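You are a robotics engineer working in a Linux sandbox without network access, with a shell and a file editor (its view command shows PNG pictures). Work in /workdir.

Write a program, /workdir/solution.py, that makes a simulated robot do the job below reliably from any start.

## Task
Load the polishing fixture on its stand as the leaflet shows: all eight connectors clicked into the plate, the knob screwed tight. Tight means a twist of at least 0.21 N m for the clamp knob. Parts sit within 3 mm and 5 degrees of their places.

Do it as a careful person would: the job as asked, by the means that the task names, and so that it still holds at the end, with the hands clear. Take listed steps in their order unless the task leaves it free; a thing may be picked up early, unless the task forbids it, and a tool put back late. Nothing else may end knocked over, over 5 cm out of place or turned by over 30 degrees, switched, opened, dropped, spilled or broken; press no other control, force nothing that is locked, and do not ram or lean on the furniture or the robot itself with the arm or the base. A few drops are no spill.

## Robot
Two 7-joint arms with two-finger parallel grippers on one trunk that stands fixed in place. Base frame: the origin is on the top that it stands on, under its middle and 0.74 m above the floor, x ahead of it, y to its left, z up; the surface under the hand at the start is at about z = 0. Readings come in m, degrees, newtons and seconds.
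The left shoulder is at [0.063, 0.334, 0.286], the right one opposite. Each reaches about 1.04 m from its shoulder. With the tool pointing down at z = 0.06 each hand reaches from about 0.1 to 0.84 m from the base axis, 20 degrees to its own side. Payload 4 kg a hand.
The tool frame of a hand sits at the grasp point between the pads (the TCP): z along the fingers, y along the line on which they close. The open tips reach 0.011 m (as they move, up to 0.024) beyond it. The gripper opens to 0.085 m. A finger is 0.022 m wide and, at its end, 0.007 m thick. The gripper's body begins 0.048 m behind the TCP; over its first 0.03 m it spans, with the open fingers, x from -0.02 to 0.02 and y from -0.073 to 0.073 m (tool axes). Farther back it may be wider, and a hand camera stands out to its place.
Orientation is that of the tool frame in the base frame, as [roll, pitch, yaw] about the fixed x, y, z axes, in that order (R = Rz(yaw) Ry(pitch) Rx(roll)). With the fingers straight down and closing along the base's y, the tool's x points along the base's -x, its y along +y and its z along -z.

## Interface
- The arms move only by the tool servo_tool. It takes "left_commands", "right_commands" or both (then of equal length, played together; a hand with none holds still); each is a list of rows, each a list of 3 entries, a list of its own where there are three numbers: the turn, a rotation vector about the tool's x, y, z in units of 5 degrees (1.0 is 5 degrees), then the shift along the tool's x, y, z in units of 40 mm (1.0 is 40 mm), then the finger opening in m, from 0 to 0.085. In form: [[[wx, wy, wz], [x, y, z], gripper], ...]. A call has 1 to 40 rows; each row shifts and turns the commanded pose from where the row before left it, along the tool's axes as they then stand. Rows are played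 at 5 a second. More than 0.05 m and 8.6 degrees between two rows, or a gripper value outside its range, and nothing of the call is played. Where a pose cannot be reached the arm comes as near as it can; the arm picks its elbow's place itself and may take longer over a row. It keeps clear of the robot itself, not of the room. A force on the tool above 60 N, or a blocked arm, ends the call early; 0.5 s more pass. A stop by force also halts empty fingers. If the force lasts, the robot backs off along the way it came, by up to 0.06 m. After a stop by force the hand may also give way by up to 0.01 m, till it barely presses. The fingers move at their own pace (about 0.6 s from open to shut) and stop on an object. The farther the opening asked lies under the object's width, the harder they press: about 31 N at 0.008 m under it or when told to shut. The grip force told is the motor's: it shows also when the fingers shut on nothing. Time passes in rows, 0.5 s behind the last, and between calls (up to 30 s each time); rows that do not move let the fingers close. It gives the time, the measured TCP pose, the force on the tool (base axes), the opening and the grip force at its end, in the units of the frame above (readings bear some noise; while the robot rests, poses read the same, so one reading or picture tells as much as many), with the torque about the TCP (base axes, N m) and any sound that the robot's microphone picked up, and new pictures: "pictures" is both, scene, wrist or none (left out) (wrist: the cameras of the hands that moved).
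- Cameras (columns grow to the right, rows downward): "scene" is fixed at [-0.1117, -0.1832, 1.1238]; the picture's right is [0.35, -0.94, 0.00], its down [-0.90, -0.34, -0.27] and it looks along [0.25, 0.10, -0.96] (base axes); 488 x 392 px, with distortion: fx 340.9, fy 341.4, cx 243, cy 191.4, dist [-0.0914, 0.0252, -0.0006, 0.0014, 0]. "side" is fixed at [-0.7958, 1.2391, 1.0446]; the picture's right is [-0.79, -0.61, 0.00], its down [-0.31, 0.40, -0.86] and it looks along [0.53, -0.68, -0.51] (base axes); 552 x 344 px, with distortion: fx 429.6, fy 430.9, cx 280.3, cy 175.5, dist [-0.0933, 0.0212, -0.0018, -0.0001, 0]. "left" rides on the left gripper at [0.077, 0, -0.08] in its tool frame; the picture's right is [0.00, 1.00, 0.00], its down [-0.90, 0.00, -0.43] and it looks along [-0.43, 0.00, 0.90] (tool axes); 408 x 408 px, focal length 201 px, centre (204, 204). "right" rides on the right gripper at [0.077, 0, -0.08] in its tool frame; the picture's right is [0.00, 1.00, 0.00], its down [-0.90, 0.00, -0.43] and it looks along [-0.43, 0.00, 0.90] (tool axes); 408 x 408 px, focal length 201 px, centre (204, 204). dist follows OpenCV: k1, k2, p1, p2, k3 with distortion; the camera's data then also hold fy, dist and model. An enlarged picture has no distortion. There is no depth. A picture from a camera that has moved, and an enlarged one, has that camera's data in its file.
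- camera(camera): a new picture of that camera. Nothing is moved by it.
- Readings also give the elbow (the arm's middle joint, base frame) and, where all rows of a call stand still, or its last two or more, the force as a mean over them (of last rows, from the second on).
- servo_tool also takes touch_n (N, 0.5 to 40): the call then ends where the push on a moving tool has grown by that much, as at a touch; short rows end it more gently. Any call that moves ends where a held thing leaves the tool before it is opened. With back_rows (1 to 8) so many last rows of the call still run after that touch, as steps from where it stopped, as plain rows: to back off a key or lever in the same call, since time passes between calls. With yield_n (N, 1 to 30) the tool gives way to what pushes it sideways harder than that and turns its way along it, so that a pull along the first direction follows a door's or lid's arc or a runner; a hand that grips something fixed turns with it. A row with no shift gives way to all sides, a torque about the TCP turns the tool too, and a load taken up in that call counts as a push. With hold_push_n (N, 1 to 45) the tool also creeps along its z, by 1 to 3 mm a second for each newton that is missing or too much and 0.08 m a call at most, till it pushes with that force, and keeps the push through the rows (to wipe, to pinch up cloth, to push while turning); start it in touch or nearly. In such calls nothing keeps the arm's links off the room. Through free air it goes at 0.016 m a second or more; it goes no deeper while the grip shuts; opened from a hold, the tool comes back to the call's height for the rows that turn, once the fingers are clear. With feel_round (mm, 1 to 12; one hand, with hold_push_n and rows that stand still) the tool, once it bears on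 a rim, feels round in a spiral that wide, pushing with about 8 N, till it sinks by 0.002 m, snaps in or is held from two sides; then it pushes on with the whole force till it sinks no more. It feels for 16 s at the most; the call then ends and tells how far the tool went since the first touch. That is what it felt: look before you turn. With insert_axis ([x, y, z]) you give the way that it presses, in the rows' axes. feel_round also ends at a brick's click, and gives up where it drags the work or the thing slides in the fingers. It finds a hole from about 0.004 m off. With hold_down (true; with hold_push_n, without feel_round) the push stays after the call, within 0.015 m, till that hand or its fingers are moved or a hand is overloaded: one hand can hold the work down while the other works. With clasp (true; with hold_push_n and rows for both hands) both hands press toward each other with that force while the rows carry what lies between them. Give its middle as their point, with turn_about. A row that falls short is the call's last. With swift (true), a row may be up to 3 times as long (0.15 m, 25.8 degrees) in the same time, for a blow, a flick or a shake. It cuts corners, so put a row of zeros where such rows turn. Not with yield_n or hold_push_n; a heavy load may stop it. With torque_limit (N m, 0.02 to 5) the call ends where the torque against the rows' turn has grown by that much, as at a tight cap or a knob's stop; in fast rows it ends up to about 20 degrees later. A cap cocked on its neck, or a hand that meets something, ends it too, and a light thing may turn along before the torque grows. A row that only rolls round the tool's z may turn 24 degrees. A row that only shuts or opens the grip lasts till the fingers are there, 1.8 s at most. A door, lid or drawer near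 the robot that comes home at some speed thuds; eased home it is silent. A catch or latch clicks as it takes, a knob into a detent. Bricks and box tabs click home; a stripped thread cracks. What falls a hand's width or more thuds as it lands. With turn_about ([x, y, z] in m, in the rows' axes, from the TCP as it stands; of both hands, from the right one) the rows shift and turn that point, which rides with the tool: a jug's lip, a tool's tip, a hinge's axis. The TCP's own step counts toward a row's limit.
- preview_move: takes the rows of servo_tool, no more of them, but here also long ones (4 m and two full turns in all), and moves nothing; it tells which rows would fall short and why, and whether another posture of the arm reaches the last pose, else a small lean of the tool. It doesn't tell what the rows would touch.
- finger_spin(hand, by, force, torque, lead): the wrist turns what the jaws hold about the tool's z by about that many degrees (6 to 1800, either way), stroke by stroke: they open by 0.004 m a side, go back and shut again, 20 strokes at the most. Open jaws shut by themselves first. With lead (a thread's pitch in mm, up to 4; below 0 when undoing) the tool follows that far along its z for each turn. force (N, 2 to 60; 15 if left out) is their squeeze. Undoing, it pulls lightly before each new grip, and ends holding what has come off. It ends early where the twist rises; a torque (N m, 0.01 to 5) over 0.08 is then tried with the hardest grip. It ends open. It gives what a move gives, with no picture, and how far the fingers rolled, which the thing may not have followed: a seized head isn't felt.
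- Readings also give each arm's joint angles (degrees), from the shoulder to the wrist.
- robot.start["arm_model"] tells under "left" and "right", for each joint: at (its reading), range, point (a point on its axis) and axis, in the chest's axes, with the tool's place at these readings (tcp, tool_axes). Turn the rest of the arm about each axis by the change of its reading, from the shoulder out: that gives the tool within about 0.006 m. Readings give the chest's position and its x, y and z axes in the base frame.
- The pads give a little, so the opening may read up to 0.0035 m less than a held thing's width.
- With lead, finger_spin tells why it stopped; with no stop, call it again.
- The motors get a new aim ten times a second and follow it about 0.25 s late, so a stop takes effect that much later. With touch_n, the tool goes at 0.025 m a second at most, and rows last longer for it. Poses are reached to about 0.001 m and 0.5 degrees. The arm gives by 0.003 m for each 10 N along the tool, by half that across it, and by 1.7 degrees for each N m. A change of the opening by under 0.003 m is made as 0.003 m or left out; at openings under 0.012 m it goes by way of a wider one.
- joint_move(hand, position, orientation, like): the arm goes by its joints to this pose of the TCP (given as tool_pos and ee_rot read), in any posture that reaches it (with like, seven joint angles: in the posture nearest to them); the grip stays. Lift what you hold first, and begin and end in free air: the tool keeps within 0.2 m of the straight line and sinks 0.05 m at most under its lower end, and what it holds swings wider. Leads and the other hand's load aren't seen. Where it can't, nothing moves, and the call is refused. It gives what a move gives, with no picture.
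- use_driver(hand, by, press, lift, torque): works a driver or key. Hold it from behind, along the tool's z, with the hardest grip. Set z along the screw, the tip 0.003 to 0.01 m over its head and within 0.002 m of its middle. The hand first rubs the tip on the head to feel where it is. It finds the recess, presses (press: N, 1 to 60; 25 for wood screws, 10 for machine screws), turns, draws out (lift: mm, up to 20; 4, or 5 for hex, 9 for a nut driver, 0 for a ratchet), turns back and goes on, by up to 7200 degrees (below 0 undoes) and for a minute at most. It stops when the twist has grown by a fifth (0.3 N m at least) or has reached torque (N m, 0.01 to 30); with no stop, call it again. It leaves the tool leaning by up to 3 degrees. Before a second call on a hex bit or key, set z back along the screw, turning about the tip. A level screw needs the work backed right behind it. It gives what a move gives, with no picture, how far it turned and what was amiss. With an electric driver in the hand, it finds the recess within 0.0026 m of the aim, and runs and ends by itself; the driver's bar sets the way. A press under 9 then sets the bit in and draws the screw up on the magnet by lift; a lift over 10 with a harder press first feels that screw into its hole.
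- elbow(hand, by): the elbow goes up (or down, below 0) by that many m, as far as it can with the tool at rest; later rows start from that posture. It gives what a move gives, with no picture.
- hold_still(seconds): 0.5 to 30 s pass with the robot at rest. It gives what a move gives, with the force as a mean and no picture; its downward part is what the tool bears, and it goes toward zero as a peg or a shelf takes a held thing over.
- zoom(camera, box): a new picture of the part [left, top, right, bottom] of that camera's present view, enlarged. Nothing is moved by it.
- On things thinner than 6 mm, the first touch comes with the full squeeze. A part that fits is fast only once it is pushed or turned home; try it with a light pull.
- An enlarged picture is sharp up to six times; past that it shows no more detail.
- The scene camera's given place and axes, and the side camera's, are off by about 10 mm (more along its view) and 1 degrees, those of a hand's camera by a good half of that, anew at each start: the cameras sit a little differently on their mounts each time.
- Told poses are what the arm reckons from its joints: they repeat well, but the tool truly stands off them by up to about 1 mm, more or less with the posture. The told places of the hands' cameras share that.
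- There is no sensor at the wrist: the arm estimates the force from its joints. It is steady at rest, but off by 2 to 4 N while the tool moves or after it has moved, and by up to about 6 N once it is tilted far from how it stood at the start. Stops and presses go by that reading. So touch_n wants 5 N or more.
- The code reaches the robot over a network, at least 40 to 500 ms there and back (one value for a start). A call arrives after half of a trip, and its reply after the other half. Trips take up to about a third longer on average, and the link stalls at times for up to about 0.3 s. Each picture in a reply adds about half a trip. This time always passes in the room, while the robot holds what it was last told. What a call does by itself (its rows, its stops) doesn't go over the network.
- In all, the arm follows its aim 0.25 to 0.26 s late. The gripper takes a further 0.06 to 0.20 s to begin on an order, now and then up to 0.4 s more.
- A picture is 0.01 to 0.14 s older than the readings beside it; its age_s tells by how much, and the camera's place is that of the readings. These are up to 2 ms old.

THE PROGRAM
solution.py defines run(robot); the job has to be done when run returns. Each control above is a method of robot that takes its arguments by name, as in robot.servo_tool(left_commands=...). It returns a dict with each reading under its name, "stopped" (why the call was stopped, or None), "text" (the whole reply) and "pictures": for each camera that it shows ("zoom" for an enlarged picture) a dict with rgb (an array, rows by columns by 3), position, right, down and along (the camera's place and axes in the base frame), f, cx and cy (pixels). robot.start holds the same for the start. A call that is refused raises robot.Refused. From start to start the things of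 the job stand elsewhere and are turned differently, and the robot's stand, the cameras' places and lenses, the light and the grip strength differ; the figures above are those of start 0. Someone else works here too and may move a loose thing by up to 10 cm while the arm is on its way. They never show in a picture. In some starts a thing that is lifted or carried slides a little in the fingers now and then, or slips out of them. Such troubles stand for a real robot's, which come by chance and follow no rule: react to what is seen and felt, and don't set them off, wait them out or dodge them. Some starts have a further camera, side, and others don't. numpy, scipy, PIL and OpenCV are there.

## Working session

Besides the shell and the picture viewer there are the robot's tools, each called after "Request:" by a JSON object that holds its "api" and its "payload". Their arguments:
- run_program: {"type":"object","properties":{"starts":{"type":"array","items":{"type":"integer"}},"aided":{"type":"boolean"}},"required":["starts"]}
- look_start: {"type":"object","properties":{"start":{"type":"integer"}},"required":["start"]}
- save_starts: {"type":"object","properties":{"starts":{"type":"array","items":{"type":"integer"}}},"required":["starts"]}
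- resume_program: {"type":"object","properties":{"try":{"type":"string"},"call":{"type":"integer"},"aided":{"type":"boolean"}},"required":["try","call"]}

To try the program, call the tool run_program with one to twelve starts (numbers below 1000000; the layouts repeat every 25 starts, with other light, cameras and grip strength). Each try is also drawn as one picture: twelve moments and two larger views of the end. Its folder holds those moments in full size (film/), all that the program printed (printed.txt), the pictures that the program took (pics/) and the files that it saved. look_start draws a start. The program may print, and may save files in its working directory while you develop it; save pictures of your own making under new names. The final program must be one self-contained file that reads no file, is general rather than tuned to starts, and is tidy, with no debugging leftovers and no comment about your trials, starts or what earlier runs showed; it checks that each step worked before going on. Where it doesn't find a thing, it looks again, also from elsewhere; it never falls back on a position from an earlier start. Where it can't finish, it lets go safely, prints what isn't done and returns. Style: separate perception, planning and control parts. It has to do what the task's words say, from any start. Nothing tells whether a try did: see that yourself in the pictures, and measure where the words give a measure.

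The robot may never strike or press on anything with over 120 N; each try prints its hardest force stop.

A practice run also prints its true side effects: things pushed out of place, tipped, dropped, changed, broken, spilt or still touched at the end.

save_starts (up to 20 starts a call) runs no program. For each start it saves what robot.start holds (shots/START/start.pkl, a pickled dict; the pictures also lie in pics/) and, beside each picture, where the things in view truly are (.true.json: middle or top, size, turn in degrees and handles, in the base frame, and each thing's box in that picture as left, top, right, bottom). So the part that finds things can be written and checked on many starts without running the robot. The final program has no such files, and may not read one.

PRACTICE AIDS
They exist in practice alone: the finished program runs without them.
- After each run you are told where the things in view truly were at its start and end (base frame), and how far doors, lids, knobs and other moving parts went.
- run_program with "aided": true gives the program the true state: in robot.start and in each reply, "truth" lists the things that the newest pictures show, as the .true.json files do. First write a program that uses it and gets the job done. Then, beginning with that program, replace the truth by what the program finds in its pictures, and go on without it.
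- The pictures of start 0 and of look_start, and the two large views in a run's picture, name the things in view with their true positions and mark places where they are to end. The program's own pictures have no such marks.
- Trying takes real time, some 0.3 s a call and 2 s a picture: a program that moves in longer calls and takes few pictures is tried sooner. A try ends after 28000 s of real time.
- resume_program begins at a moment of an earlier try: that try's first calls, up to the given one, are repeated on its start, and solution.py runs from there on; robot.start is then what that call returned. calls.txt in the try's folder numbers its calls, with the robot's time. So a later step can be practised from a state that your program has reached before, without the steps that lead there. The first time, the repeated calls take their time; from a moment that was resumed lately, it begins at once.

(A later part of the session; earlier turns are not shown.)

```bash
cd /workdir && cat src/g_plan.py
```

```text
PATH_MARGIN = 15 * MM
MOST_LEAN, BENT = 35, 10
DICE = np.random.default_rng(0)


def line_points(start, end, step=2.5):
    return np.linspace(start, end, int(np.abs(end - start).max() / step) + 2)


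def wrist_bend(joints):
    """How far the wrist is bent, up to what is enough: with a straight wrist, the robot finds no way to a stop."""
    return min(abs(joints[5]), BENT)


class PathSearch:
    """Joint paths with room to spare, by two trees that grow towards each other."""

    def __init__(self, space, gap, load, start, end):
        self.space, self.gap, self.load = space, gap, load
        self.ends = np.array([start, end])
        self.spare = space.room(self.ends, gap, load) - MM

    def free(self, joints):
        """Near its ends, a path may have as little room as they have.

        The wrist stays bent while it carries a part, and a heavy part mustn't be tipped far.
        """
        distances = np.abs(joints[:, None] - self.ends).max(axis=2)
        margin = np.minimum(PATH_MARGIN, np.min(self.spare + distances * 0.4 * MM, axis=1))
        free = self.space.room(joints, self.gap, self.load) >= margin
        if self.load:
            free &= joints[:, 5] * np.sign(self.ends[0, 5]) > BENT / 2
        if self.load and self.load[0] is not CONNECTOR:
            poses = self.space.kinematics.forward(np.vstack([self.ends, joints]))[0] @ self.load[1]
            leans = np.array([lean_of(pose) for pose in poses])
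            free &= leans[2:] < leans[:2].max() + MOST_LEAN
        return free

    def clear(self, start, end):
        points = line_points(start, end)
        return self.free(points[::5]).all() and self.free(points).all()

    def grow(self, tree, aim, most):
        """Grow the tree from its nearest node towards the aim; tells whether it got there."""
        path = min(tree, key=lambda path: np.linalg.norm(path[-1] - aim))
        points = line_points(path[-1], aim)
        reached = np.append(self.free(points[:most]), False).argmin()
        if reached > 2 or reached == len(points):
            tree.append(path + [points[reached - 1]])
        return reached == len(points)

    def shortened(self, path):
        for _ in range(3):
            thirds = [np.linspace(start, end, 3, endpoint=False) for start, end in zip(path, path[1:])]
            points = np.vstack([*thirds, path[-1]])[::-1]
            path, index = [points[0]], 0
            while index < len(points) - 1:
                stops = [k for k in range(index + 2, len(points))
                         if wrist_bend(points[k]) == BENT or k == len(points) - 1]
                index = next((k for k in reversed(stops) if self.clear(points[index], points[k])), index + 1)
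                path.append(points[index])
        return path[::-1]

    def find(self, rounds=400):
        start, end = self.ends
        if self.clear(start, end):
            return [start, end]
        trees = [[[start]], [[end]]]
        low, high = self.space.kinematics.limits.T + [[4], [-4]]
        for count in range(rounds):
            one, other = trees[count % 2], trees[1 - count % 2]
            aim = start + DICE.random() * (end - start) + DICE.normal(0, min(15 + count / 2, 70), 7)
            self.grow(one, np.clip(aim, low, high), 16)
            if self.grow(other, one[-1][-1], None):
                return self.shortened(trees[0][-1] + trees[1][-1][-2::-1])
        return None


def in_legs(kinematics, path):
    """The path's stops, with more of them where the tool would stray far from the straight line or swing wide."""
    stops = []
    for start, end in zip(path, path[1:]):
        tools = kinematics.forward(np.linspace(start, end, 13))[0]
        track, ups = tools[:, :3, 3], tools[:, 2, :3]
        strays = np.linalg.norm(track - np.linspace(track[0], track[-1], 13), axis=1).max() > 0.16
        sinks = track[:, 2].min() < track[[0, -1], 2].min() - 0.035
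        swings = (ups @ ups[[0, -1]].T).max(axis=1).min() < 0.68
        middle = max((start + share * (end - start) for share in (0.5, 0.35, 0.65)), key=wrist_bend)
        stops += in_legs(kinematics, [start, middle, end]) if strays or sinks or swings else [end]
    return stops


@dataclass(frozen=True)
class Grasp:
    """The tool's pose in the frame of a part, and the fingers' gap when they hold the part and when they pass it.

    Grasps of one way hold the part alike, but for a turn that leaves it looking the same.
    One with slack may be tried with that much less room than others need.
    """
    way: tuple
    pose: np.ndarray
    width: float
    opening: float
    cost: float = 0
    slack: float = 0


@dataclass(frozen=True)
class Grip:
    """How a kind is held, in mm: its widths along y and x, the height of the fingertips over its bottom,
    and how much wider than it the fingers open."""
    widths: tuple
    tips: float
    spare: float

    def grasp(self, yaw, hold, period):
        """A hold is the fingers' tilt, and how many mm off their middle they take the part: at the lower corner."""
        turn, width = pointing_down(yaw, hold[0]), self.widths[yaw // 90 % len(self.widths)] * MM
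        on_tips = hold[1] * MM, 0, finger_reach(width)
        pose = frame((self.tips + 2.5 * abs(turn[2, 0])) * MM * UP - turn @ on_tips, turn)
        return Grasp((yaw % (period or 1), hold), pose, width, (max(self.widths) + self.spare) * MM, HOLD_COSTS[hold])

    def grasps(self, period):
        yaws = range(0, 360, 15 if len(self.widths) == 1 else 90)
        return [self.grasp(yaw, hold, period) for yaw in yaws for hold in HOLD_COSTS]


GRIPS = {PLATE: Grip((12,), 41, 24), CONNECTOR: Grip((8, 9), 16, 8), GUIDE: Grip((30,), 8, 14),
         LARGE_RING: Grip((56,), 4, 14), SMALL_RING: Grip((42,), 3.5, 14), KNOB: Grip((32,), 3.5, 14)}
HOLD_COSTS = {(0, 0): 0, (15, -6): 6, (-15, 6): 8, (30, -6): 14, (-30, 6): 26, (45, -6): 28, (0, -6): 27, (0, 6): 27}
TIP_GRASPS = Grip((5,), 45, 9).grasps(0)
HOVER = 0.145
ARM_CHANGE_COST = 7
LYING, FALLEN_LEAN = frame((27 * MM, 0, 4 * MM), turning((0, -90, 0))), 20


def is_fallen(part):
    return part.kind is CONNECTOR and part.carrier is None and lean_of(part.pose) > FALLEN_LEAN


def lying_on(spots):
    """Seats in which a connector lies on these spots, pointing either way."""
    return [Thing(CONNECTOR, spot.pose @ upright(0, 0, 0, yaw) @ LYING) for spot in spots for yaw in (0, 180)]


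def side_grasps(tilt, along):
    """Grasps across a lying connector: the fingers begin this many mm from its foot."""
    turn, width = pointing_down(180 * (tilt > 0), tilt), 8 * MM
    tips = np.array([1 + 11 * abs(turn[0, 0]), 0, along + 11 * abs(turn[2, 0])]) * MM
    pose = frame(tips - turn[:, 2] * finger_reach(width), turn)
    return [Grasp((tilt, along), upright(0, 0, 0, roll) @ pose, width, 17 * MM) for roll in range(0, 360, 90)]


def end_grasps(tilt, aside):
    """Grasps on the two ends of a lying connector, this many mm off the middle of the pads."""
    turn, length = turning((0, 0, tilt)) @ np.array([[0, 0, -1], [1, 0, 0], [0, -1, 0]]), CONNECTOR.size[2] * MM
    tips, opening = np.array([1 + 11 * abs(turn[0, 0]), aside, 0]) * MM + length / 2 * UP, length + 8 * MM
    pose = frame(tips - turn[:, 2] * finger_reach(opening), turn)
    return [Grasp((tilt, aside, yaw), upright(0, 0, 0, roll) @ pose @ upright(0, 0, 0, yaw), length, opening)
            for roll in range(0, 360, 90) for yaw in (0, 180)]


RIGHTING_WAYS = [(-35, 3), (52, 3), (62, 3)]
SHIFTING_WAYS = [(-55, 3), (-75, 3), (-90, 3), (90, 3), (-120, 3), (120, 3), (-105, 12), (75, 12),
                 (-70, 22), (-95, 22), (100, 22), (-125, 22), (-85, -10), (95, -10)]
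END_WAYS = [(0, 0), (0, -8), (0, 8), (20, -7), (-20, 7)]
FALLEN_GRASPS = [grasp for way in RIGHTING_WAYS + SHIFTING_WAYS for grasp in side_grasps(*way)]
FREEING_GRASPS = [grasp for way in END_WAYS for grasp in end_grasps(*way)]
PRESS_WAYS = list(itertools.product(range(0, 360, 45), (0, 30, -30, 45), (10, 22, 38), (0, -4, 4)))
DRAG_STEPS, LONGEST_DRAG = np.arange(0, 91, 5) * MM, 45 * MM


def presses(part):
    """Grasps in which the shut fingers bear on a lying connector, some mm from its foot and off its middle.

    Tilted fingers bear with an edge, which had best lie across it. The costs vary by chance, so that a grasp
    that slides off isn't tried over and over.
    """
    axis, grasps = np.degrees(np.arctan2(part.pose[1, 2], part.pose[0, 2])), []
    for yaw, tilt, along, aside in PRESS_WAYS:
        turn = pointing_down(axis + yaw, tilt)
        spot = apply(part.pose, along * MM * UP) + (aside * heading(axis + 90) + 2 * UP) * MM
        pose = inverse(part.pose) @ frame(spot - turn @ (-9 * MM * np.sign(tilt), 0, finger_reach(0)), turn)
        risk = (abs(aside) + along / 10) * (1 + 3 * bool(tilt) * heading(yaw)[1] ** 2)
        grasps.append(Grasp((yaw, tilt, along, aside), pose, 0, 0, abs(tilt) / 2 + risk + 6 * DICE.random(), 1.5 * MM))
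    return grasps


def with_slack(grasps, slack):
    return [replace(grasp, slack=slack) for grasp in grasps]


def can_seat(kind, grasp):
    """The knob is spun about the tool's axis, so it has to be held straight."""
    return kind is not KNOB or grasp.way[1] == (0, 0)


def is_seatable(held):
    """Whether a part that may have slid is still held well enough to be pushed or screwed home."""
    if held.kind is CONNECTOR:
        tips = apply(inverse(held.place), [(side * 6 * MM, 0, finger_reach(8 * MM)) for side in (-1, 1)])
        return 12 * MM < tips[:, 2].min() < 23.5 * MM and np.hypot(*tips[:, :2].mean(axis=0)) < 8 * MM
    return held.kind is not KNOB or (lean_of(held.place) > 177 and np.hypot(*held.place[:2, 3]) < 2 * MM)


def rise_over(pose):
    """How far a part is lifted from this pose before it travels."""
    return max(HOVER - pose[2, 3], 0.06)


@dataclass
class Stance:
    """A way to come down on a part or a seat: the grasp, the joint angles above it and the cost."""
    target: Thing
    grasp: Grasp
    joints: np.ndarray
    cost: float


@dataclass
class Transfer:
    arm: object
    pick: Stance
    place: Stance
    cost: float


def stances(space, targets, grasps, shunned):
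    """The few cheapest stances for each target, grasp and side to which the wrist bends, but for the shunned ones."""
    keys = [(target, grasp) for target in targets for grasp in grasps if target.pose[2] @ grasp.pose[:, 2] < -0.4]
    if not keys:
        return []
    tools = np.array([target.pose @ grasp.pose for target, grasp in keys])
    backs = np.outer([rise_over(target.pose) for target, _ in keys], UP)
    costs, joints = space.approaches(tools, backs, grasps[0].opening, grasps[0].slack)
    for posture in shunned:
        costs[np.abs(joints - posture).max(axis=2) < 20] = np.inf
    costs, joints = costs.reshape(len(keys), 2, -1), joints.reshape(len(keys), 2, -1, 7)
    ranks = np.argsort(np.argsort(costs))
    return [Stance(*keys[at[0]], joints[at], costs[at]) for at in zip(*np.nonzero((ranks < 4) & np.isfinite(costs)))]


def pair_up(arm, picks, places, extra):
    """The cheapest transfer for each pair of part and seat that one grasp can join, with the wrist bent to one side."""
    def table(group):
        rows = [(id(one.target), ways.index(one.grasp.way), one.joints, one.cost) for one in group]
        return [np.array(column) for column in zip(*rows)]

    if not picks or not places:
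        return []
    ways = list({one.grasp.way for one in picks + places})
    parts, part_ways, above, costs = table(picks)
    seats, seat_ways, above_seat, seat_costs = table(places)
    costs = costs + travel_time(arm.joints, above) + [pick.grasp.cost + extra for pick in picks]
    rows, columns = np.nonzero((part_ways[:, None] == seat_ways) & (np.outer(above[:, 5], above_seat[:, 5]) > 0))
    totals = costs[rows] + seat_costs[columns] + travel_time(above[rows], above_seat[columns])
    order = np.argsort(totals)
    firsts = np.unique(np.column_stack([parts[rows], seats[columns]])[order], axis=0, return_index=True)[1]
    return [Transfer(arm, picks[rows[k]], places[columns[k]], totals[k]) for k in order[firsts]]


def cheapest(transfers, part=None, seat=None):
    fitting = [one for one in transfers if part in (None, one.pick.target) and seat in (None, one.place.target)]
    return min(fitting, key=lambda transfer: transfer.cost, default=None)


REST = np.array([-55, -10, 0, 95, 0, 70, 0.0])
REGRASP_COST, NEAREST_SPOT = 60, 0.11


class Planner:
    """Chooses hands, grasps and paths. Of an arm it reads the kinematics, joints, gap and shunned postures."""

    def __init__(self, world, arms):
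        self.world, self.arms = world, arms

    def other(self, arm):
        return next(other for other in self.arms if other is not arm)

    def obstacles(self, without=(), seats=()):
        things = [thing for thing in [*self.world.things, *seats]
                  if thing not in without and thing.carrier not in self.arms]
        walls = [] if self.world.partition is None else [moved_balls(self.world.partition, PARTITION)]
        return np.vstack([MAST, *walls, *[moved_balls(thing.pose, BODIES[thing.kind]) for thing in things]])

    def clutter(self, without, height):
        """The obstacles and the arms' columns, up to this height."""
        obstacles = np.vstack([self.obstacles(without), *[column_balls(arm.kinematics) for arm in self.arms]])
        return obstacles[obstacles[:, 2] < height]

    def space(self, arm, without=(), seats=(), other_joints=REST, floor=0.0):
        other = arm_balls(self.other(arm).kinematics, other_joints, self.other(arm).gap)
        return Space(arm.kinematics, np.vstack([self.obstacles(without, seats), other]), floor)

    def picks(self, arm, parts, grasps):
        return [stance for part in parts for stance in stances(self.space(arm, [part]), [part], grasps, arm.shunned)]

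    def places(self, arm, seats, grasps, part):
        """Each seat in the fixture is taken to be the last of them that is filled."""
        if not any(seat.carrier for seat in seats):
            return stances(self.space(arm, [part]), seats, grasps, arm.shunned)
        return [stance for seat in seats
                for stance in stances(self.space(arm, [seat, part], seats), [seat], grasps, arm.shunned)]

    def transfers(self, parts, seats, grasps, busy):
        found = []
        for arm in self.arms:
            picks = self.picks(arm, parts, grasps)
            ways = {pick.grasp.way for pick in picks}
            places = self.places(arm, seats, [grasp for grasp in grasps if grasp.way in ways], parts[0])
            found += pair_up(arm, picks, places, ARM_CHANGE_COST * (arm is not busy))
        return found

    def free_spots(self, kind, near, count=8):
        """Seats on the bare mat ahead of the robot, near a pose and well away from everything."""
        obstacles, mat = self.clutter([], 0.3), self.world.mat.astype(np.float32)
        low, high = np.maximum(mat.min(axis=0), (NEAREST_SPOT, -np.inf)), mat.max(axis=0)
        spots = np.array(list(itertools.product(*[np.arange(*ends, 0.02) for ends in zip(low, high)])), float)
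        room = np.array([min(np.min(np.linalg.norm(obstacles[:, :2] - spot, axis=1) - obstacles[:, 3]),
                             cv2.pointPolygonTest(mat, tuple(spot), True) - 0.04) for spot in spots]) - kind.radius
        merit = np.where(room > 0.03, np.minimum(room, 0.06) - 0.15 * np.hypot(*(spots - near[:2, 3]).T), -np.inf)
        seats, yaws = [], [0] if kind.is_round else range(0, 180, 45)
        for _ in range(count):
            if np.isfinite(merit.max()):
                spot = spots[merit.argmax()]
                seats += [Thing(kind, upright(*spot, 0, yaw_of(near) + yaw)) for yaw in yaws]
                merit[np.hypot(*(spots - spot).T) < 0.07] = -np.inf
        return seats

    def by_way_of(self, spots, part, seats, grasps, busy):
        """The first half of a transfer that changes its grasp or its hand at one of the free spots."""
        there, onward = [], []
        seating = [grasp for grasp in grasps if can_seat(part.kind, grasp)]
        for arm in self.arms:
            at_spots = self.places(arm, spots, grasps, part)
            there += pair_up(arm, self.picks(arm, [part], grasps), at_spots, ARM_CHANGE_COST * (arm is not busy))
            onward += pair_up(arm, at_spots, self.places(arm, seats, seating, part), 0)
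        halves = [(cheapest(there, seat=spot), cheapest(onward, part=spot)) for spot in spots]
        return cheapest([replace(one, cost=one.cost + other.cost) for one, other in halves if one and other])

    def roomier_spots(self, part):
        """The spots to which a lying connector can be slid, brushing things at most, and the room that it gains.

        Things count as the wider the taller they are, as the hand is.
        """
        obstacles, gains = self.clutter([part], 0.12), {}
        shadows = obstacles * (1, 1, 0, 1) + np.outer(obstacles[:, 2], (0, 0, 0, 0.3))
        for angle in range(0, 360, 15):
            poses = np.array([shifted(part.pose, step * heading(angle)) for step in DRAG_STEPS])
            rooms, hand_rooms = body_room(poses, CONNECTOR, obstacles), load_room(poses, CONNECTOR, shadows, -FAR)
            brushing = np.maximum.accumulate(np.maximum(min(rooms[0], 0) - rooms, 0))
            merits = np.where(brushing > 6 * MM, 0, hand_rooms - hand_rooms[0] - brushing - DRAG_STEPS / 20)
            if merits.max() > 2 * MM:
                gains[Thing(CONNECTOR, poses[merits.argmax()])] = merits.max()
        return gains

    def dragging(self, part, busy):
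        """The transfer that slides a connector which lies flat on the mat towards more room, best to be grasped in."""
        if apply(part.pose, np.outer((0, 55), UP) * MM)[:, 2].max() > 7 * MM:
            return None
        gains, merits = self.roomier_spots(part), {}
        for spot in sorted(gains, key=gains.get)[-4:]:
            way = (spot.pose - part.pose)[:3, 3]
            stop = Thing(CONNECTOR, shifted(part.pose, unit(way) * min(np.linalg.norm(way), LONGEST_DRAG)))
            can_be_grasped = any(self.places(arm, [spot], FALLEN_GRASPS, part) for arm in self.arms)
            merits[stop] = gains[spot] / MM + 20 * can_be_grasped
        transfers = self.transfers([part], list(merits), presses(part), busy)
        return min(transfers, key=lambda transfer: transfer.cost - merits[transfer.place.target], default=None)

    def righting(self, part, busy):
        """The transfer that stands a fallen connector on a free spot, or else gets it to where that can be done."""
        standing = self.free_spots(CONNECTOR, upright(*part.pose[:2, 3]))
        lying = lying_on(standing)
        return (cheapest(self.transfers([part], standing, FALLEN_GRASPS, busy))
                or self.by_way_of(lying, part, standing, FALLEN_GRASPS, busy)
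                or self.dragging(part, busy)
                or cheapest(self.transfers([part], lying, with_slack(FREEING_GRASPS, 2.5 * MM), busy))
                or cheapest(self.transfers([part], lying, with_slack(FALLEN_GRASPS, 3 * MM), busy))
                or cheapest(self.transfers([part], lying, with_slack(FREEING_GRASPS, 9 * MM), busy)))

    def matching(self, parts, seats, busy):
        """Match the parts to the seats, and give the cheapest transfer that brings one of them on."""
        kind = parts[0].kind
        grasps = GRIPS[kind].grasps(kind.period)
        direct = self.transfers(parts, seats, [grasp for grasp in grasps if can_seat(kind, grasp)], busy)
        best = [[cheapest(direct, part, seat) for seat in seats] for part in parts]
        costs = np.array([[one.cost if one else REGRASP_COST for one in row] for row in best])
        for row, column in sorted(zip(*linear_sum_assignment(costs)), key=lambda pair: costs[pair]):
            part, seat, transfer = parts[row], seats[column], best[row][column]
            transfer = transfer or self.by_way_of(self.free_spots(kind, seat.pose), part, [seat], grasps, busy)
            if transfer:
                return transfer
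        return cheapest(direct)

    def plucking(self, parts, busy):
        """The transfer that lifts a connector which stands astray by the tip of its boot, to a free spot."""
        astray = [part for part in parts if part.kind is CONNECTOR and part.carrier is None]
        return cheapest([transfer for part in astray
                         for transfer in self.transfers([part], self.free_spots(CONNECTOR, part.pose), TIP_GRASPS, busy)])

    def next_transfer(self, parts, seats, busy):
        """A fallen connector is stood up first; if it is hemmed in, the others make room for it."""
        for part in filter(is_fallen, parts):
            if transfer := self.righting(part, busy):
                return transfer
        standing = [part for part in parts if not is_fallen(part)]
        return (self.matching(standing, seats, busy) or self.plucking(standing, busy)) if standing else None

    def onward(self, arm, part, grasp, seats):
        """The cheapest stance that sets down a part as it is held now: in one of the seats, or else on a free spot."""
        def at(targets, period):
            turns = [upright(0, 0, 0, yaw) for yaw in range(0, 360, period or 15)]
            grasps = [replace(grasp, pose=turn @ inverse(part.place)) for turn in turns]
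            return [one for one in self.places(arm, targets, grasps, part) if one.joints[5] * arm.joints[5] > 0]

        found = at(seats, part.kind.period) if is_seatable(part) else []
        if not found:
            spots = self.free_spots(part.kind, upright(*part.pose[:2, 3]))
            found = at(spots, part.kind.period) or at(lying_on(spots) if part.kind is CONNECTOR else [], 90)
        return min(found, key=lambda stance: stance.cost + travel_time(arm.joints, stance.joints), default=None)

    def floor(self):
        """How high the hand travels: over all parts, and over everything while the bench isn't known."""
        return 0.35 if self.world.partition is None else 0.105

    def viewpoint(self, point, busy, tried):
        """An arm and joint angles from which its camera looks down on the point, best far from the tried places."""
        turns = [pointing_down(yaw, tilt) for yaw in range(0, 360, 30) for tilt in (0, 20, -15)]
        heights = self.floor() + np.array([0.17, 0.27])
        sights = [(turn, turn @ SIGHT_LINE[:3, 2], height) for turn in turns for height in heights]
        tools = np.array([frame(point - sight * height / -sight[2] - turn @ SIGHT_LINE[:3, 3], turn)
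                          for turn, sight, height in sights])
        eyes, best = (tools @ SIGHT_LINE)[:, None, :2, 3], (np.inf, None)
        sameness = sum(np.exp(-np.sum((eyes - eye[:2]) ** 2, axis=2) / 0.1 ** 2) for eye in tried)
        for arm in self.arms:
            space = self.space(arm, floor=self.floor() + 0.02)
            costs, joints = space.approaches(tools, np.zeros((len(tools), 3)), arm.gap)
            costs += travel_time(arm.joints, joints) + ARM_CHANGE_COST * (arm is not busy) + 8 * sameness
            for posture in arm.shunned:
                costs[np.abs(joints - posture).max(axis=2) < 20] = np.inf
            if costs.min() < best[0]:
                best = costs.min(), (arm, joints[np.unravel_index(costs.argmin(), costs.shape)])
        return best[1]

    def path(self, arm, goal):
        """Stops on the way to the goal's joint angles, or None."""
        load = next(((thing.kind, thing.place) for thing in self.world.on(arm)), None)
        space = self.space(arm, other_joints=self.other(arm).joints, floor=self.floor())
        path = PathSearch(space, arm.gap, load, arm.joints, goal).find()
        return path and in_legs(arm.kinematics, path)
```

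```bash
cd /workdir && sed -n 1,300p src/i_job.py
```

```text
# ======================================================================================================
# The job
# ======================================================================================================

STACK = {PLATE: 0.030, GUIDE: 0.058, LARGE_RING: 0.0865, SMALL_RING: 0.1005, KNOB: 0.1145}
BENCH_MIDDLE = (0.25, -0.05)
SEARCH_SPOTS = np.array([(x, y, 0) for x in (0.3, 0.05, 0.52) for y in (-0.1, 0.15, -0.35, 0.4, -0.58)])
STRAY = 0.13
FAINT, SURE, SURE_ASKEW, SURE_SHAPE = 0.27, 0.5, 0.65, 0.72


class Lookout:
    """Keeps the world up to date by taking views."""

    def __init__(self, robot, world, pilot):
        self.world, self.pilot, self.arms = world, pilot, pilot.planner.arms
        self.scene, self.glimpses, self.sightings = Camera(robot, "scene"), [], []

    def is_free(self, pose, seeker):
        """Whether nothing else that is known lies at this place."""
        others = [thing for thing in self.world.things if thing is not seeker and thing.carrier is None]
        return not any(thing.kind.covers(apply(inverse(thing.pose), pose[:3, 3])) for thing in others)

    def over_things(self, pose):
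        """The heights of those points along a loose connector that are over some thing."""
        axis = apply(pose, np.outer((4, 27, 48), UP) * MM)
        return [point[2] for point in axis if not self.is_free(frame(point), None)]

    def can_rest(self, pose):
        """Whether a loose connector can rest like this: raised over some thing, or on the mat beside all things."""
        heights = self.over_things(pose)
        return min(heights) > 7 * MM if heights else lowest_of(pose) < 4 * MM

    def search(self, camera, table, thing):
        """The pose at which an enlarged view confirms the thing on this map, or None."""
        for guess in table.guesses(thing.kind, 4, 0.5):
            if self.is_free(guess, thing):
                fit = fit_on_table(camera.look(apply(guess, thing.kind.hull(15))), thing.kind, guess, any_yaw=True)
                if fit.score > SURE and fit.seen > 0.5:
                    return fit.pose if thing.place is None else turned_like(fit.pose, thing.pose, thing.kind.period)
        return None

    def search_askew(self, camera, thing):
        """The pose of a round part that rests on something near where it was lost, or None."""
        kind, near = thing.kind, upright(*thing.pose[:2, 3], 0, yaw_of(thing.pose))
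        view = camera.look(apply(near, ring_points(STRAY + kind.radius, 0.02)))
        guess = fit_askew(view, kind, shifted(near, STACK[kind] * UP), STRAY).pose
        fit = fit_askew(camera.look(apply(guess, kind.hull(15))), kind, guess, 8 * MM)
        return fit.pose if fit.score > SURE_ASKEW and fit.seen > 0.7 else None

    def without_other_blue(self, view, thing):
        for connector in self.world.all(CONNECTOR):
            if connector is not thing:
                view.hide(apply(connector.pose, CONNECTOR.hull(3)))
        view.hide(apply(self.world.one(LEAFLET).pose, LEAFLET.outline.points))
        return view

    def search_connector(self, camera, thing):
        """The pose of a connector near where it was lost, or None.

        It takes this view and one from elsewhere. The more views there have been, the less their best fit has to score.
        """
        spot = bluest_spot(self.without_other_blue(camera.look(), thing), thing.pose, 1.5 * STRAY)
        view = self.without_other_blue(camera.look(spot + ring_points(0.06, 0)), thing)
        others = [other for other in self.glimpses[-3:] if np.linalg.norm(view.eye - other.eye) > 0.04]
        self.glimpses.append(view)
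        self.sightings += [(fit_silhouette([view, other], spot, self.can_rest), view.eye) for other in others]
        share = SURE_SHAPE - 0.06 * max(len(self.glimpses) - 3, 0)
        good = [(fit, eye) for fit, eye in self.sightings if fit.score > max(SURE, share * fit.seen)]
        if not good:
            return None
        fit, eye = max(good, key=lambda sighting: sighting[0].score)
        self.sightings.clear()
        afloat = 0 if self.over_things(fit.pose) else lowest_of(fit.pose)
        pose = at_height(eye, fit.pose, fit.pose[2, 3] - afloat)
        return pose if lean_of(pose) > FALLEN_LEAN else turned_like(pose, thing.pose, 90)

    def scan(self, camera, centre, reach):
        """Look for the lost things by their footprints on the mat."""
        table = TableMap(camera.look(), centre, reach)
        for thing in [thing for thing in self.world.lost if thing.kind is not CONNECTOR]:
            pose = self.search(camera, table, thing)
            if pose is not None:
                self.world.find(thing, pose)

    def scan_closely(self, camera, centre):
        """Look for the things that were lost near this point: in their places after all, or astray."""
        seen_before = [thing for thing in self.world.lost if thing.place is not None]
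        for thing in [thing for thing in seen_before if apart(thing.pose, frame(centre)) < 0.3]:
            search = self.search_connector if thing.kind is CONNECTOR else self.search_askew
            if thing.carrier and self.is_there(camera, thing):
                self.world.find(thing, thing.pose, thing.carrier)
            elif thing.kind is not HOLDER and (pose := search(camera, thing)) is not None:
                self.world.find(thing, pose)

    def learn_bench(self):
        """Register the scene camera on the things found so far; then it shows leaflet, mat and partition."""
        if not self.world.things:
            return
        self.scene.mount = self.scene.told
        drift, score = find_drift(self.scene.look(), [(thing.kind, thing.pose) for thing in self.world.things])
        if score < 0.4:
            return
        self.scene.mount = drift @ self.scene.told
        self.scan(self.scene, BENCH_MIDDLE, 0.7)
        view, stand = self.scene.look(), self.world.one(STAND)
        leaflet = max((fit_leaflet([view], guess, 20) for guess in guess_leaflet(view)), key=lambda fit: fit.score)
        if stand and leaflet.score > SURE_ASKEW:
            self.world.things.append(Thing(LEAFLET, leaflet.pose))
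            self.world.mat = mat_corners(view)
            self.world.partition = find_partition(self.world.mat, bench_frame(stand.pose, leaflet.pose), leaflet.pose)

    def survey(self):
        """Find everything on the bench. Fingers that don't stand out against their background are turned to another."""
        self.world.lost += [Thing(kind, None) for kind in (STAND, HOLDER, HOLDER, *STACK)]
        for arm in self.arms:
            for _ in range(4):
                if arm.camera.calibrate():
                    break
                arm.move(arm.aim @ upright(0, 0, 0, -20 * np.sign(arm.joints[6])))
            self.scan(arm.camera, BENCH_MIDDLE, 0.6)
        self.learn_bench()
        self.seek()
        for holder in self.world.all(HOLDER):
            self.world.things += [Thing(CONNECTOR, frame((spot + 8 * UP) * MM), holder) for spot in SLOT_SPOTS]

    def look_from_above(self):
        for arm in self.arms:
            self.pilot.rest(arm)
        if self.world.partition is None:
            self.learn_bench()
        else:
            self.scan(self.scene, BENCH_MIDDLE, 0.7)

    def look_down_on(self, spot):
        viewpoint = self.pilot.planner.viewpoint(spot, self.pilot.busy, [view.eye for view in self.glimpses])
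        if viewpoint:
            arm, joints = viewpoint
            self.pilot.travel(arm, joints)
            self.scan(arm.camera, spot, 0.3)
            self.scan_closely(arm.camera, spot)
            if self.world.partition is None:
                self.learn_bench()

    def seek(self):
        """Look for what is lost: around where it was, then with the scene camera, then from one place after another."""
        self.glimpses, self.sightings = [], []
        last = [thing.pose[:3, 3] * (1, 1, 0) for thing in self.world.lost if thing.place is not None]
        close = [spot + offset for spot in last for offset in ((0, 0, 0), *ring_points(0.08, 0, 3))]
        looks = [*[partial(self.look_down_on, spot) for spot in close], self.look_from_above,
                 *[partial(self.look_down_on, spot) for spot in SEARCH_SPOTS]]
        for look in looks:
            if not self.world.missing():
                return
            try:
                look()
            except Setback as setback:
                print(f"While looking around, {setback}.")
        if self.world.missing():
            raise Failure(f"the {self.world.missing().name} isn't found")

    def track(self, view, thing):
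        """Correct the place of a thing that should be where it was; tells whether it is, or None if it is hidden."""
        height = 0 if thing.carrier is None else STACK[thing.kind]
        pose = thing.pose if thing.kind is CONNECTOR else upright(*thing.pose[:2, 3], height, yaw_of(thing.pose))
        fit = fit_on_table(view, thing.kind, pose)
        if fit.seen < 0.12 and not view.shows(view.project(apply(pose, thing.kind.hull()))).all():
            return None
        if thing.carrier is None and thing.kind.is_round and fit.score < SURE_ASKEW:
            askew = fit_askew(view, thing.kind, thing.pose, 6 * MM)
            fit = askew if askew.score > max(SURE_ASKEW, fit.score + 0.2) else fit
        is_seen = fit.score > (FAINT if thing.kind is CONNECTOR else SURE - 0.05)
        if is_seen:
            thing.put(fit.pose, thing.carrier)
        return is_seen

    def is_there(self, camera, thing):
        """Whether an enlarged view shows the thing in its place; None if it is hidden."""
        view = camera.look(apply(thing.pose, thing.kind.hull(10)))
        if thing.kind is not CONNECTOR:
            return self.track(view, thing)
        return (thing.carrier or self.track(view, thing)) and shows_connector(view, thing.pose)

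    def miss(self, thing):
        self.world.lose(thing)
        raise Setback(f"the {thing.kind.name} isn't seen in its place")

    def check_around(self, arm, centre):
        """Follow the loose things near the hand that somebody has moved; tells whether there were any."""
        view, moved = arm.camera.look(), False
        for thing in self.world.on(None):
            if thing.kind not in (STAND, LEAFLET, CONNECTOR) and apart(thing.pose, centre) < 0.25:
                in_sight = np.mean(view.shows(view.project(apply(thing.pose, thing.kind.hull())))) > 0.5
                if in_sight and fit_on_table(view, thing.kind, thing.pose).score < 0.4:
                    pose = self.search(arm.camera, TableMap(view, thing.pose[:2, 3], STRAY + thing.kind.radius), thing)
                    if pose is not None:
                        moved |= apart(pose, thing.pose) > 8 * MM
                        thing.put(pose)
        return moved

    def check_part(self, arm, part):
        """Measure a part that is about to be taken; a connector in a holder is measured by that."""
        thing = part.carrier or part
        view = arm.camera.look(apply(thing.pose, thing.kind.hull(10)))
        view.hide(MAST_BRACKET)
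        if is_fallen(part):
            fit = Silhouettes([self.without_other_blue(view, part)]).fit(part.pose, LEVEL)
            part.put(fit.pose if fit.score > max(SURE, SURE_SHAPE * fit.seen) else part.pose)
        elif not self.track(view, thing):
            self.miss(thing)
        if part.kind is CONNECTOR and shows_connector(view, part.pose) is False:
            self.miss(part)

    def check_hold(self, arm, part, seat, leeway):
        """Measure the held part in the fingers, and what it is to be set on; tells whether the part has slid."""
        anchor = seat.carrier
        points = [apply(part.pose, part.kind.hull(12)), *([apply(anchor.pose, anchor.kind.hull(5))] if anchor else [])]
        view = arm.camera.look(np.vstack(points))
        fit = fit_held(view, part.kind, part.pose, leeway)
        measured = fit.pose if fit.score > 0.35 else part.pose
        slid = has_slid(part.pose, measured) and (part.kind is not CONNECTOR or leeway is ANY_SLIDE)
        part.put(measured, arm)
        view.hide(apply(part.pose, part.kind.hull(2)))
        if anchor and self.track(view, anchor) is False and part.kind is CONNECTOR:
            raise Setback(f"the {anchor.kind.name} isn't seen in its place")
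        return slid


ENTRIES = {PLATE: 0.010, CONNECTOR: 0.010, GUIDE: 0.067, LARGE_RING: 0.0385, SMALL_RING: 0.0245, KNOB: 0.0105}
CLEAR_HEIGHT, SEATED, ON_RIM, BODY_GAP = 0.17, 2.5 * MM, 7.5 * MM, 8.4 * MM
TOUCH, DRAG_FORCE, WIGGLES = 9, 6, (2, -2, 4, -4, 0)
PUSH_FORCES, PUSH_LEANS = range(13, 50, 4), (0.14, 0.22, 0.08)
KNOB_LEAD, KNOB_TURNS, KNOB_TORQUE = 1.25, 6, 0.38


def tool_over(part, seat, height):
    """The tool's pose that holds the part this high over the seat, turned the nearest way that fits."""
    return shifted(turned_like(seat.pose, part.pose, part.kind.period), height * UP) @ inverse(part.place)


class Handler:
    """Takes parts and sets them down."""

    def __init__(self, world, pilot, lookout):
        self.world, self.pilot, self.lookout = world, pilot, lookout
        self.held, self.grasp, self.height_in_doubt = None, None, False

    def descend(self, arm, stance, way):
        """Follow the way down but for its last pose, once the arm is known to reach that."""
        if not arm.can_reach(*way):
            arm.shunned.append(stance.joints)
            raise Setback(f"the {arm.side} arm can't come down in this posture")
        arm.move(*way[:-1])

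    @contextmanager
    def hovering(self, arm, stance):
        """Bring the fingers just over a part and measure it; they rise again afterwards. Gives the way down."""
        part, grasp = stance.target, stance.grasp.pose
        self.pilot.travel(arm, stance.joints)
        if self.lookout.check_around(arm, part.pose):
            raise Setback("something was moved")
        self.lookout.check_part(arm, part)
        near = max(0.07 - part.pose[2, 3], (part.kind.size[2] + 8) * MM) - GRIPS[part.kind].tips * MM
        arm.opening = stance.grasp.opening
        above = shifted(part.pose @ grasp, rise_over(part.pose) * UP)
        self.descend(arm, stance, [above, shifted(part.pose @ grasp, near * UP), part.pose @ grasp])
        try:
            self.lookout.check_part(arm, part)
            yield shifted(part.pose @ grasp, near * UP), part.pose @ grasp
        finally:
            arm.rise_to(above[2, 3])

    def pick(self, arm, stance):
        with self.hovering(arm, stance) as (near, goal):
            arm.move(near, goal, step=0.005, touch_n=TOUCH)
            if arm.pose[2, 3] > goal[2, 3] + 2.5 * MM:
                raise Setback(f"the fingers met something beside the {stance.target.kind.name}")
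            self.close_on(arm, stance.target, stance.grasp)

    def drag(self, arm, stance, end):
        """Draw a lying connector along under the shut fingers. It has to be looked for afterwards."""
        part = stance.target
        with self.hovering(arm, stance) as (near, goal):
            arm.move(near, shifted(goal, 12 * MM * UP), step=0.005, touch_n=TOUCH)
            self.world.lose(part)
            if arm.stopped or abs(self.sink(arm, goal, DRAG_FORCE, 2 * MM)) > 6 * MM or not arm.stopped:
                raise Setback("the fingers don't come to bear on the connector")
            arm.press(arm.aim, -DRAG_FORCE * UP)
            arm.move(shifted(arm.aim, (end.pose - part.pose)[:3, 3]), step=0.004, touch_n=3 * DRAG_FORCE)
            part.put(end.pose)

    def close_on(self, arm, part, grasp):
        """A fallen connector is taken just above what it lies on. The fingers' gap tells which way round a loose one is."""
        fallen, loose = is_fallen(part), part.carrier is None
        if fallen:
            arm.sink(7 * MM, TOUCH, 2 * MM)
            arm.rise_to(arm.pose[2, 3] + MM + finger_reach(grasp.width) - finger_reach(grasp.opening))
        arm.set_fingers(0.0)
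```

```bash
cd /workdir && sed -n 301,600p src/i_job.py
```

```text
        if abs(arm.gap - grasp.width) > 4 * MM:
            arm.set_fingers(grasp.opening)
            if fallen:
                self.world.lose(part)
            raise Setback(f"the fingers didn't close on the {part.kind.name}")
        self.height_in_doubt = loose and part.pose[2, 3] > 2 * MM
        part.put(part.pose, arm)
        part.place[1, 3] -= apply(part.place, part.kind.size[2] * MM / 2 * UP)[1]
        self.held, self.grasp = part, grasp
        by_body = part.kind is CONNECTOR and abs(arm.gap - BODY_GAP) < 1.5 * MM
        if loose and by_body and (arm.gap > BODY_GAP) != (abs(part.place[1, 0]) > 0.7):
            part.place = part.place @ upright(0, 0, 0, 90)
            if not fallen:
                raise Setback("the connector stood the other way round")

    def let_go(self, arm):
        """Open the fingers; gives the part that was in them."""
        part, self.held = self.held, None
        part.put(part.pose)
        arm.set_fingers(self.grasp.opening)
        return part

    def check_grip(self, arm):
        if self.held and arm.gap < 2 * MM:
            part = self.let_go(arm)
            self.world.lose(part)
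            arm.rise_to(CLEAR_HEIGHT)
            raise Setback(f"the {part.kind.name} slipped out")

    def check_hold(self, arm, seat, leeway):
        """A connector is easily mixed up with others behind it, so its slide is confirmed from higher up."""
        self.check_grip(arm)
        part, held_at, start = self.held, self.held.place, arm.aim
        slid = self.lookout.check_hold(arm, part, seat, leeway)
        if slid and part.kind is CONNECTOR:
            part.place = held_at
            arm.move(shifted(start, 0.04 * UP))
            slid = self.lookout.check_hold(arm, part, seat, leeway)
            arm.move(start)
        if slid:
            self.height_in_doubt = True
            raise Setback(f"the {part.kind.name} has slid in the fingers")

    def place(self, arm, stance):
        part, seat = self.held, stance.target
        self.check_grip(arm)
        self.pilot.travel(arm, stance.joints)
        self.check_hold(arm, seat, ANY_SLIDE)
        if seat.carrier is None:
            seat.put(turned_like(seat.pose, part.pose, 0))
        entry = ENTRIES[part.kind] if seat.carrier else 0.0
        above = tool_over(part, seat, rise_over(seat.pose))
        self.descend(arm, stance, [above, tool_over(part, seat, entry + 14 * MM), tool_over(part, seat, 0)])
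        try:
            self.check_hold(arm, seat, STEADY)
            if part.kind is CONNECTOR and seat.carrier and self.height_in_doubt:
                self.gauge(arm, seat)
            goal = tool_over(part, seat, 0)
            arm.move(tool_over(part, seat, entry + 7 * MM), step=0.005)
            if seat.carrier is None:
                self.sink(arm, shifted(goal, -10 * MM * UP), TOUCH)
            elif part.kind is CONNECTOR:
                self.click_in(arm, seat, goal)
            elif part.kind is KNOB:
                self.screw_on(arm, goal)
            else:
                self.lower(arm, goal)
            self.let_go(arm).put(seat.pose, seat.carrier)
        except Failure:
            self.let_go(arm)
            raise
        finally:
            arm.rise_to(above[2, 3])
        if self.lookout.is_there(arm.camera, part) is False:
            self.lookout.miss(part)

    def sink(self, arm, goal, force, step=4 * MM):
        """Go straight down until the force is felt or the goal is passed; gives the height left."""
        arm.sink(arm.aim[2, 3] - goal[2, 3] + 5 * MM, force, step)
        self.check_grip(arm)
        return arm.pose[2, 3] - goal[2, 3]

    def gauge(self, arm, seat):
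        """Touch the connector on the rim of its socket, to learn how low it hangs in the fingers."""
        part, hover, rim = self.held, arm.aim, seat.pose[2, 3] + ENTRIES[CONNECTOR]
        arm.move(shifted(tool_over(part, seat, 22 * MM), 4 * MM * hover[:3, 1]), step=0.005)
        self.sink(arm, tool_over(part, seat, 5 * MM), TOUCH - 2)
        if not arm.stopped:
            raise Setback("the connector doesn't touch its socket")
        part.put(at_height(arm.camera.pose[:3, 3], part.pose, rim), arm)
        arm.rise_to(tool_over(part, seat, 22 * MM)[2, 3])
        self.lookout.check_hold(arm, part, seat, AT_KNOWN_HEIGHT)
        self.height_in_doubt = False

    def lower(self, arm, goal):
        """A part that stalls on its way down is tried turned a little to either side, and then felt in."""
        part, left = self.held, self.sink(arm, goal, TOUCH)
        for twist in WIGGLES:
            if left > SEATED and part.kind.period:
                turned = goal @ part.place @ upright(0, 0, 0, twist) @ inverse(part.place)
                arm.rise_to(arm.pose[2, 3] + 3 * MM)
                arm.move(shifted(turned, (left + 3 * MM) * UP))
                left = self.sink(arm, goal, TOUCH)
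        if left > SEATED:
            arm.feel_in(TOUCH)
            if self.sink(arm, goal, TOUCH + 3) > SEATED:
                raise Setback(f"the {part.kind.name} doesn't go down")

    def find_socket(self, arm, goal):
        """Feeling round carries the tool on past the socket and cocks the connector, so it comes halfway back."""
        on_rim = arm.pose[2, 3]
        arm.feel_in(TOUCH)
        if "snap" in arm.heard:
            return
        if on_rim - arm.pose[2, 3] < 3 * MM:
            self.height_in_doubt = True
            raise Setback("the connector doesn't find its socket")
        arm.move(shifted(arm.aim, (goal - arm.aim)[:3, 3] * (0.5, 0.5, 0)))

    def click_in(self, arm, seat, goal):
        """Only the click tells that a connector is home. The push leans inwards, so that the plate doesn't tip."""
        arm.heard = ""
        if self.sink(arm, goal, TOUCH - 1, 2.5 * MM) > ON_RIM and "snap" not in arm.heard:
            self.find_socket(arm, goal)
        if "snap" in arm.heard:
            return arm.rise_to(arm.pose[2, 3])
        inward, touching = unit((seat.carrier.pose - seat.pose)[:3, 3] * (1, 1, 0)), arm.aim
        for lean in PUSH_LEANS:
            self.push_home(arm, lean * inward - UP)
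            if "snap" in arm.heard:
                return
            arm.set_fingers(self.grasp.opening)
            arm.move(touching)
            arm.set_fingers(0.0)
            self.check_grip(arm)
        raise Failure("a connector doesn't click")

    def push_home(self, arm, way):
        """Push harder and harder until the click is heard, or the fingers stray or slide; then ease off."""
        touching, start = arm.aim, arm.pose
        for force in PUSH_FORCES:
            arm.press(touching, force * way)
            astray = apart(arm.pose, start) > 2.2 * MM or start[2, 3] - arm.pose[2, 3] > 7 * MM
            if "snap" in arm.heard or arm.stopped or astray:
                break
        arm.move(shifted(touching, (arm.pose[2, 3] - start[2, 3]) * UP), step=0.004)

    def screw_on(self, arm, goal):
        """The knob is tight once the twist rises to the torque at the thread's end; if it jams early, it is undone."""
        if self.sink(arm, goal, 6) > (KNOB_TURNS * KNOB_LEAD + 2) * MM:
            arm.feel_in(TOUCH)
        turned = 0
        for _ in range(8):
            turned += arm.spin(1800, force=15, torque=KNOB_TORQUE, lead=KNOB_LEAD)
            if "rose to the torque" in (arm.stopped or ""):
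                if turned > 360 * KNOB_TURNS / 2:
                    return
                arm.spin(-turned - 180, force=30, lead=-KNOB_LEAD)
                turned = 0
        raise Failure("the clamp knob doesn't come tight")

    def put_down(self, arm):
        """Set the held part down on the nearest free spot, whichever way up it is."""
        arm.rise_to(CLEAR_HEIGHT)
        for spot in self.pilot.planner.free_spots(self.held.kind, self.held.pose)[:1]:
            arm.move(shifted(arm.aim, (spot.pose - self.held.pose)[:3, 3] * (1, 1, 0)), touch_n=TOUCH)
        arm.sink(arm.aim[2, 3], TOUCH, 4 * MM)
        if arm.stopped:
            self.let_go(arm)
        arm.rise_to(CLEAR_HEIGHT)
        if self.held:
            raise Setback(f"there is nothing under the {self.held.kind.name}")


STEP_NAMES = ("the plate on its stand", "the far four connectors", "the near four connectors", "the boot guide",
              "the large ring weight", "the small ring weight", "the clamp knob")


@dataclass
class Step:
    """A step of the leaflet: its parts, and the seats that they go into."""
    parts: list
    seats: list

    def open_ends(self):
        """The parts and the seats that are still to be joined."""
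        pairs = [(part, seat) for part in self.parts for seat in self.seats
                 if part.carrier is seat.carrier and apart(part.pose, seat.pose) < 10 * MM]
        joined = [one for pair in pairs for one in pair]
        return [part for part in self.parts if part not in joined], [seat for seat in self.seats if seat not in joined]


def leaflet_steps(world):
    """The steps that STEP_NAMES lists. A seated plate has the axes of the stand."""
    stand, plate, guide = world.one(STAND), world.one(PLATE), world.one(GUIDE)
    bench = inverse(bench_frame(stand.pose, world.one(LEAFLET).pose))
    far, near = sorted(world.all(HOLDER), key=lambda holder: -(bench @ holder.pose)[1, 3])

    def sockets(side):
        spots = [spot for spot in (SOCKET_SPOTS + 3 * UP) * MM if side * apply(bench @ stand.pose, spot)[1] > 0]
        return [Thing(CONNECTOR, frame(spot), plate) for spot in spots]

    def stacking(kind, carrier):
        return Step([world.one(kind)], [Thing(kind, frame((STACK[kind] - STACK.get(carrier.kind, 0)) * UP), carrier)])

    return [stacking(PLATE, stand), Step(world.on(far), sockets(1)), Step(world.on(near), sockets(-1)),
            stacking(GUIDE, plate), *[stacking(kind, guide) for kind in (LARGE_RING, SMALL_RING, KNOB)]]


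MOST_TRIES = 30


class Job:
    def __init__(self, robot):
        self.world, self.arms = World(), [Arm(robot, side) for side in ("left", "right")]
        self.planner = Planner(self.world, self.arms)
        self.pilot = Pilot(self.planner)
        self.lookout = Lookout(robot, self.world, self.pilot)
        self.handler = Handler(self.world, self.pilot, self.lookout)
        self.steps_done = 0

    def bring_held(self, seats):
        """Bring the held part into one of the seats, or else to a free spot."""
        arm, part = self.pilot.busy, self.handler.held
        self.handler.check_grip(arm)
        stance = self.planner.onward(arm, part, self.handler.grasp, seats)
        if not stance:
            self.pilot.forget()
            raise Setback(f"there is no place for the {part.kind.name}")
        self.handler.place(arm, stance)

    def bring_one(self, parts, seats):
        """Bring one of the parts into one of the seats, or to a free spot on its way there."""
        transfer = self.planner.next_transfer(parts, seats, self.pilot.busy)
        if not transfer:
            self.pilot.forget()
            for part in filter(is_fallen, parts):
                self.world.lose(part)
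            raise Setback(f"no grasp brings the {parts[0].kind.name} on")
        try:
            if not transfer.pick.grasp.width:
                return self.handler.drag(transfer.arm, transfer.pick, transfer.place.target)
            self.handler.pick(transfer.arm, transfer.pick)
        except Setback:
            transfer.arm.shunned.append(transfer.pick.joints)
            raise
        self.handler.place(transfer.arm, transfer.place)

    def work_through(self, step):
        tries = 0
        while (ends := step.open_ends())[1]:
            try:
                self.bring_held(ends[1]) if self.handler.held else self.bring_one(*ends)
            except Setback as setback:
                print(f"Setback: {setback}.")
            self.lookout.seek()
            tries += 1
            if len(step.open_ends()[1]) < len(ends[1]):
                tries = 0
                self.pilot.forget()
            elif tries > MOST_TRIES:
                raise Failure("too many setbacks in a row")

    def work(self):
        self.lookout.survey()
        for step in leaflet_steps(self.world):
            self.work_through(step)
            self.steps_done += 1

    def stand_down(self):
        """Set down what is still held, and take the hands out of the way."""
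        self.pilot.forget()
        for tries_left in reversed(range(5)):
            try:
                if self.handler.held:
                    self.bring_held([]) if tries_left > 1 else self.handler.put_down(self.pilot.busy)
                for arm in self.arms:
                    self.pilot.rest(arm)
                return
            except Setback as setback:
                print(f"While standing down, {setback}.")


def run(robot):
    job = Job(robot)
    try:
        job.work()
    except Exception as failure:
        print(f"Stopped ({type(failure).__name__}): {failure}.")
    job.stand_down()
    left = STEP_NAMES[job.steps_done:]
    print(f"Not done: {', '.join(left)}." if left else "The fixture is loaded and the knob is tight.")
```

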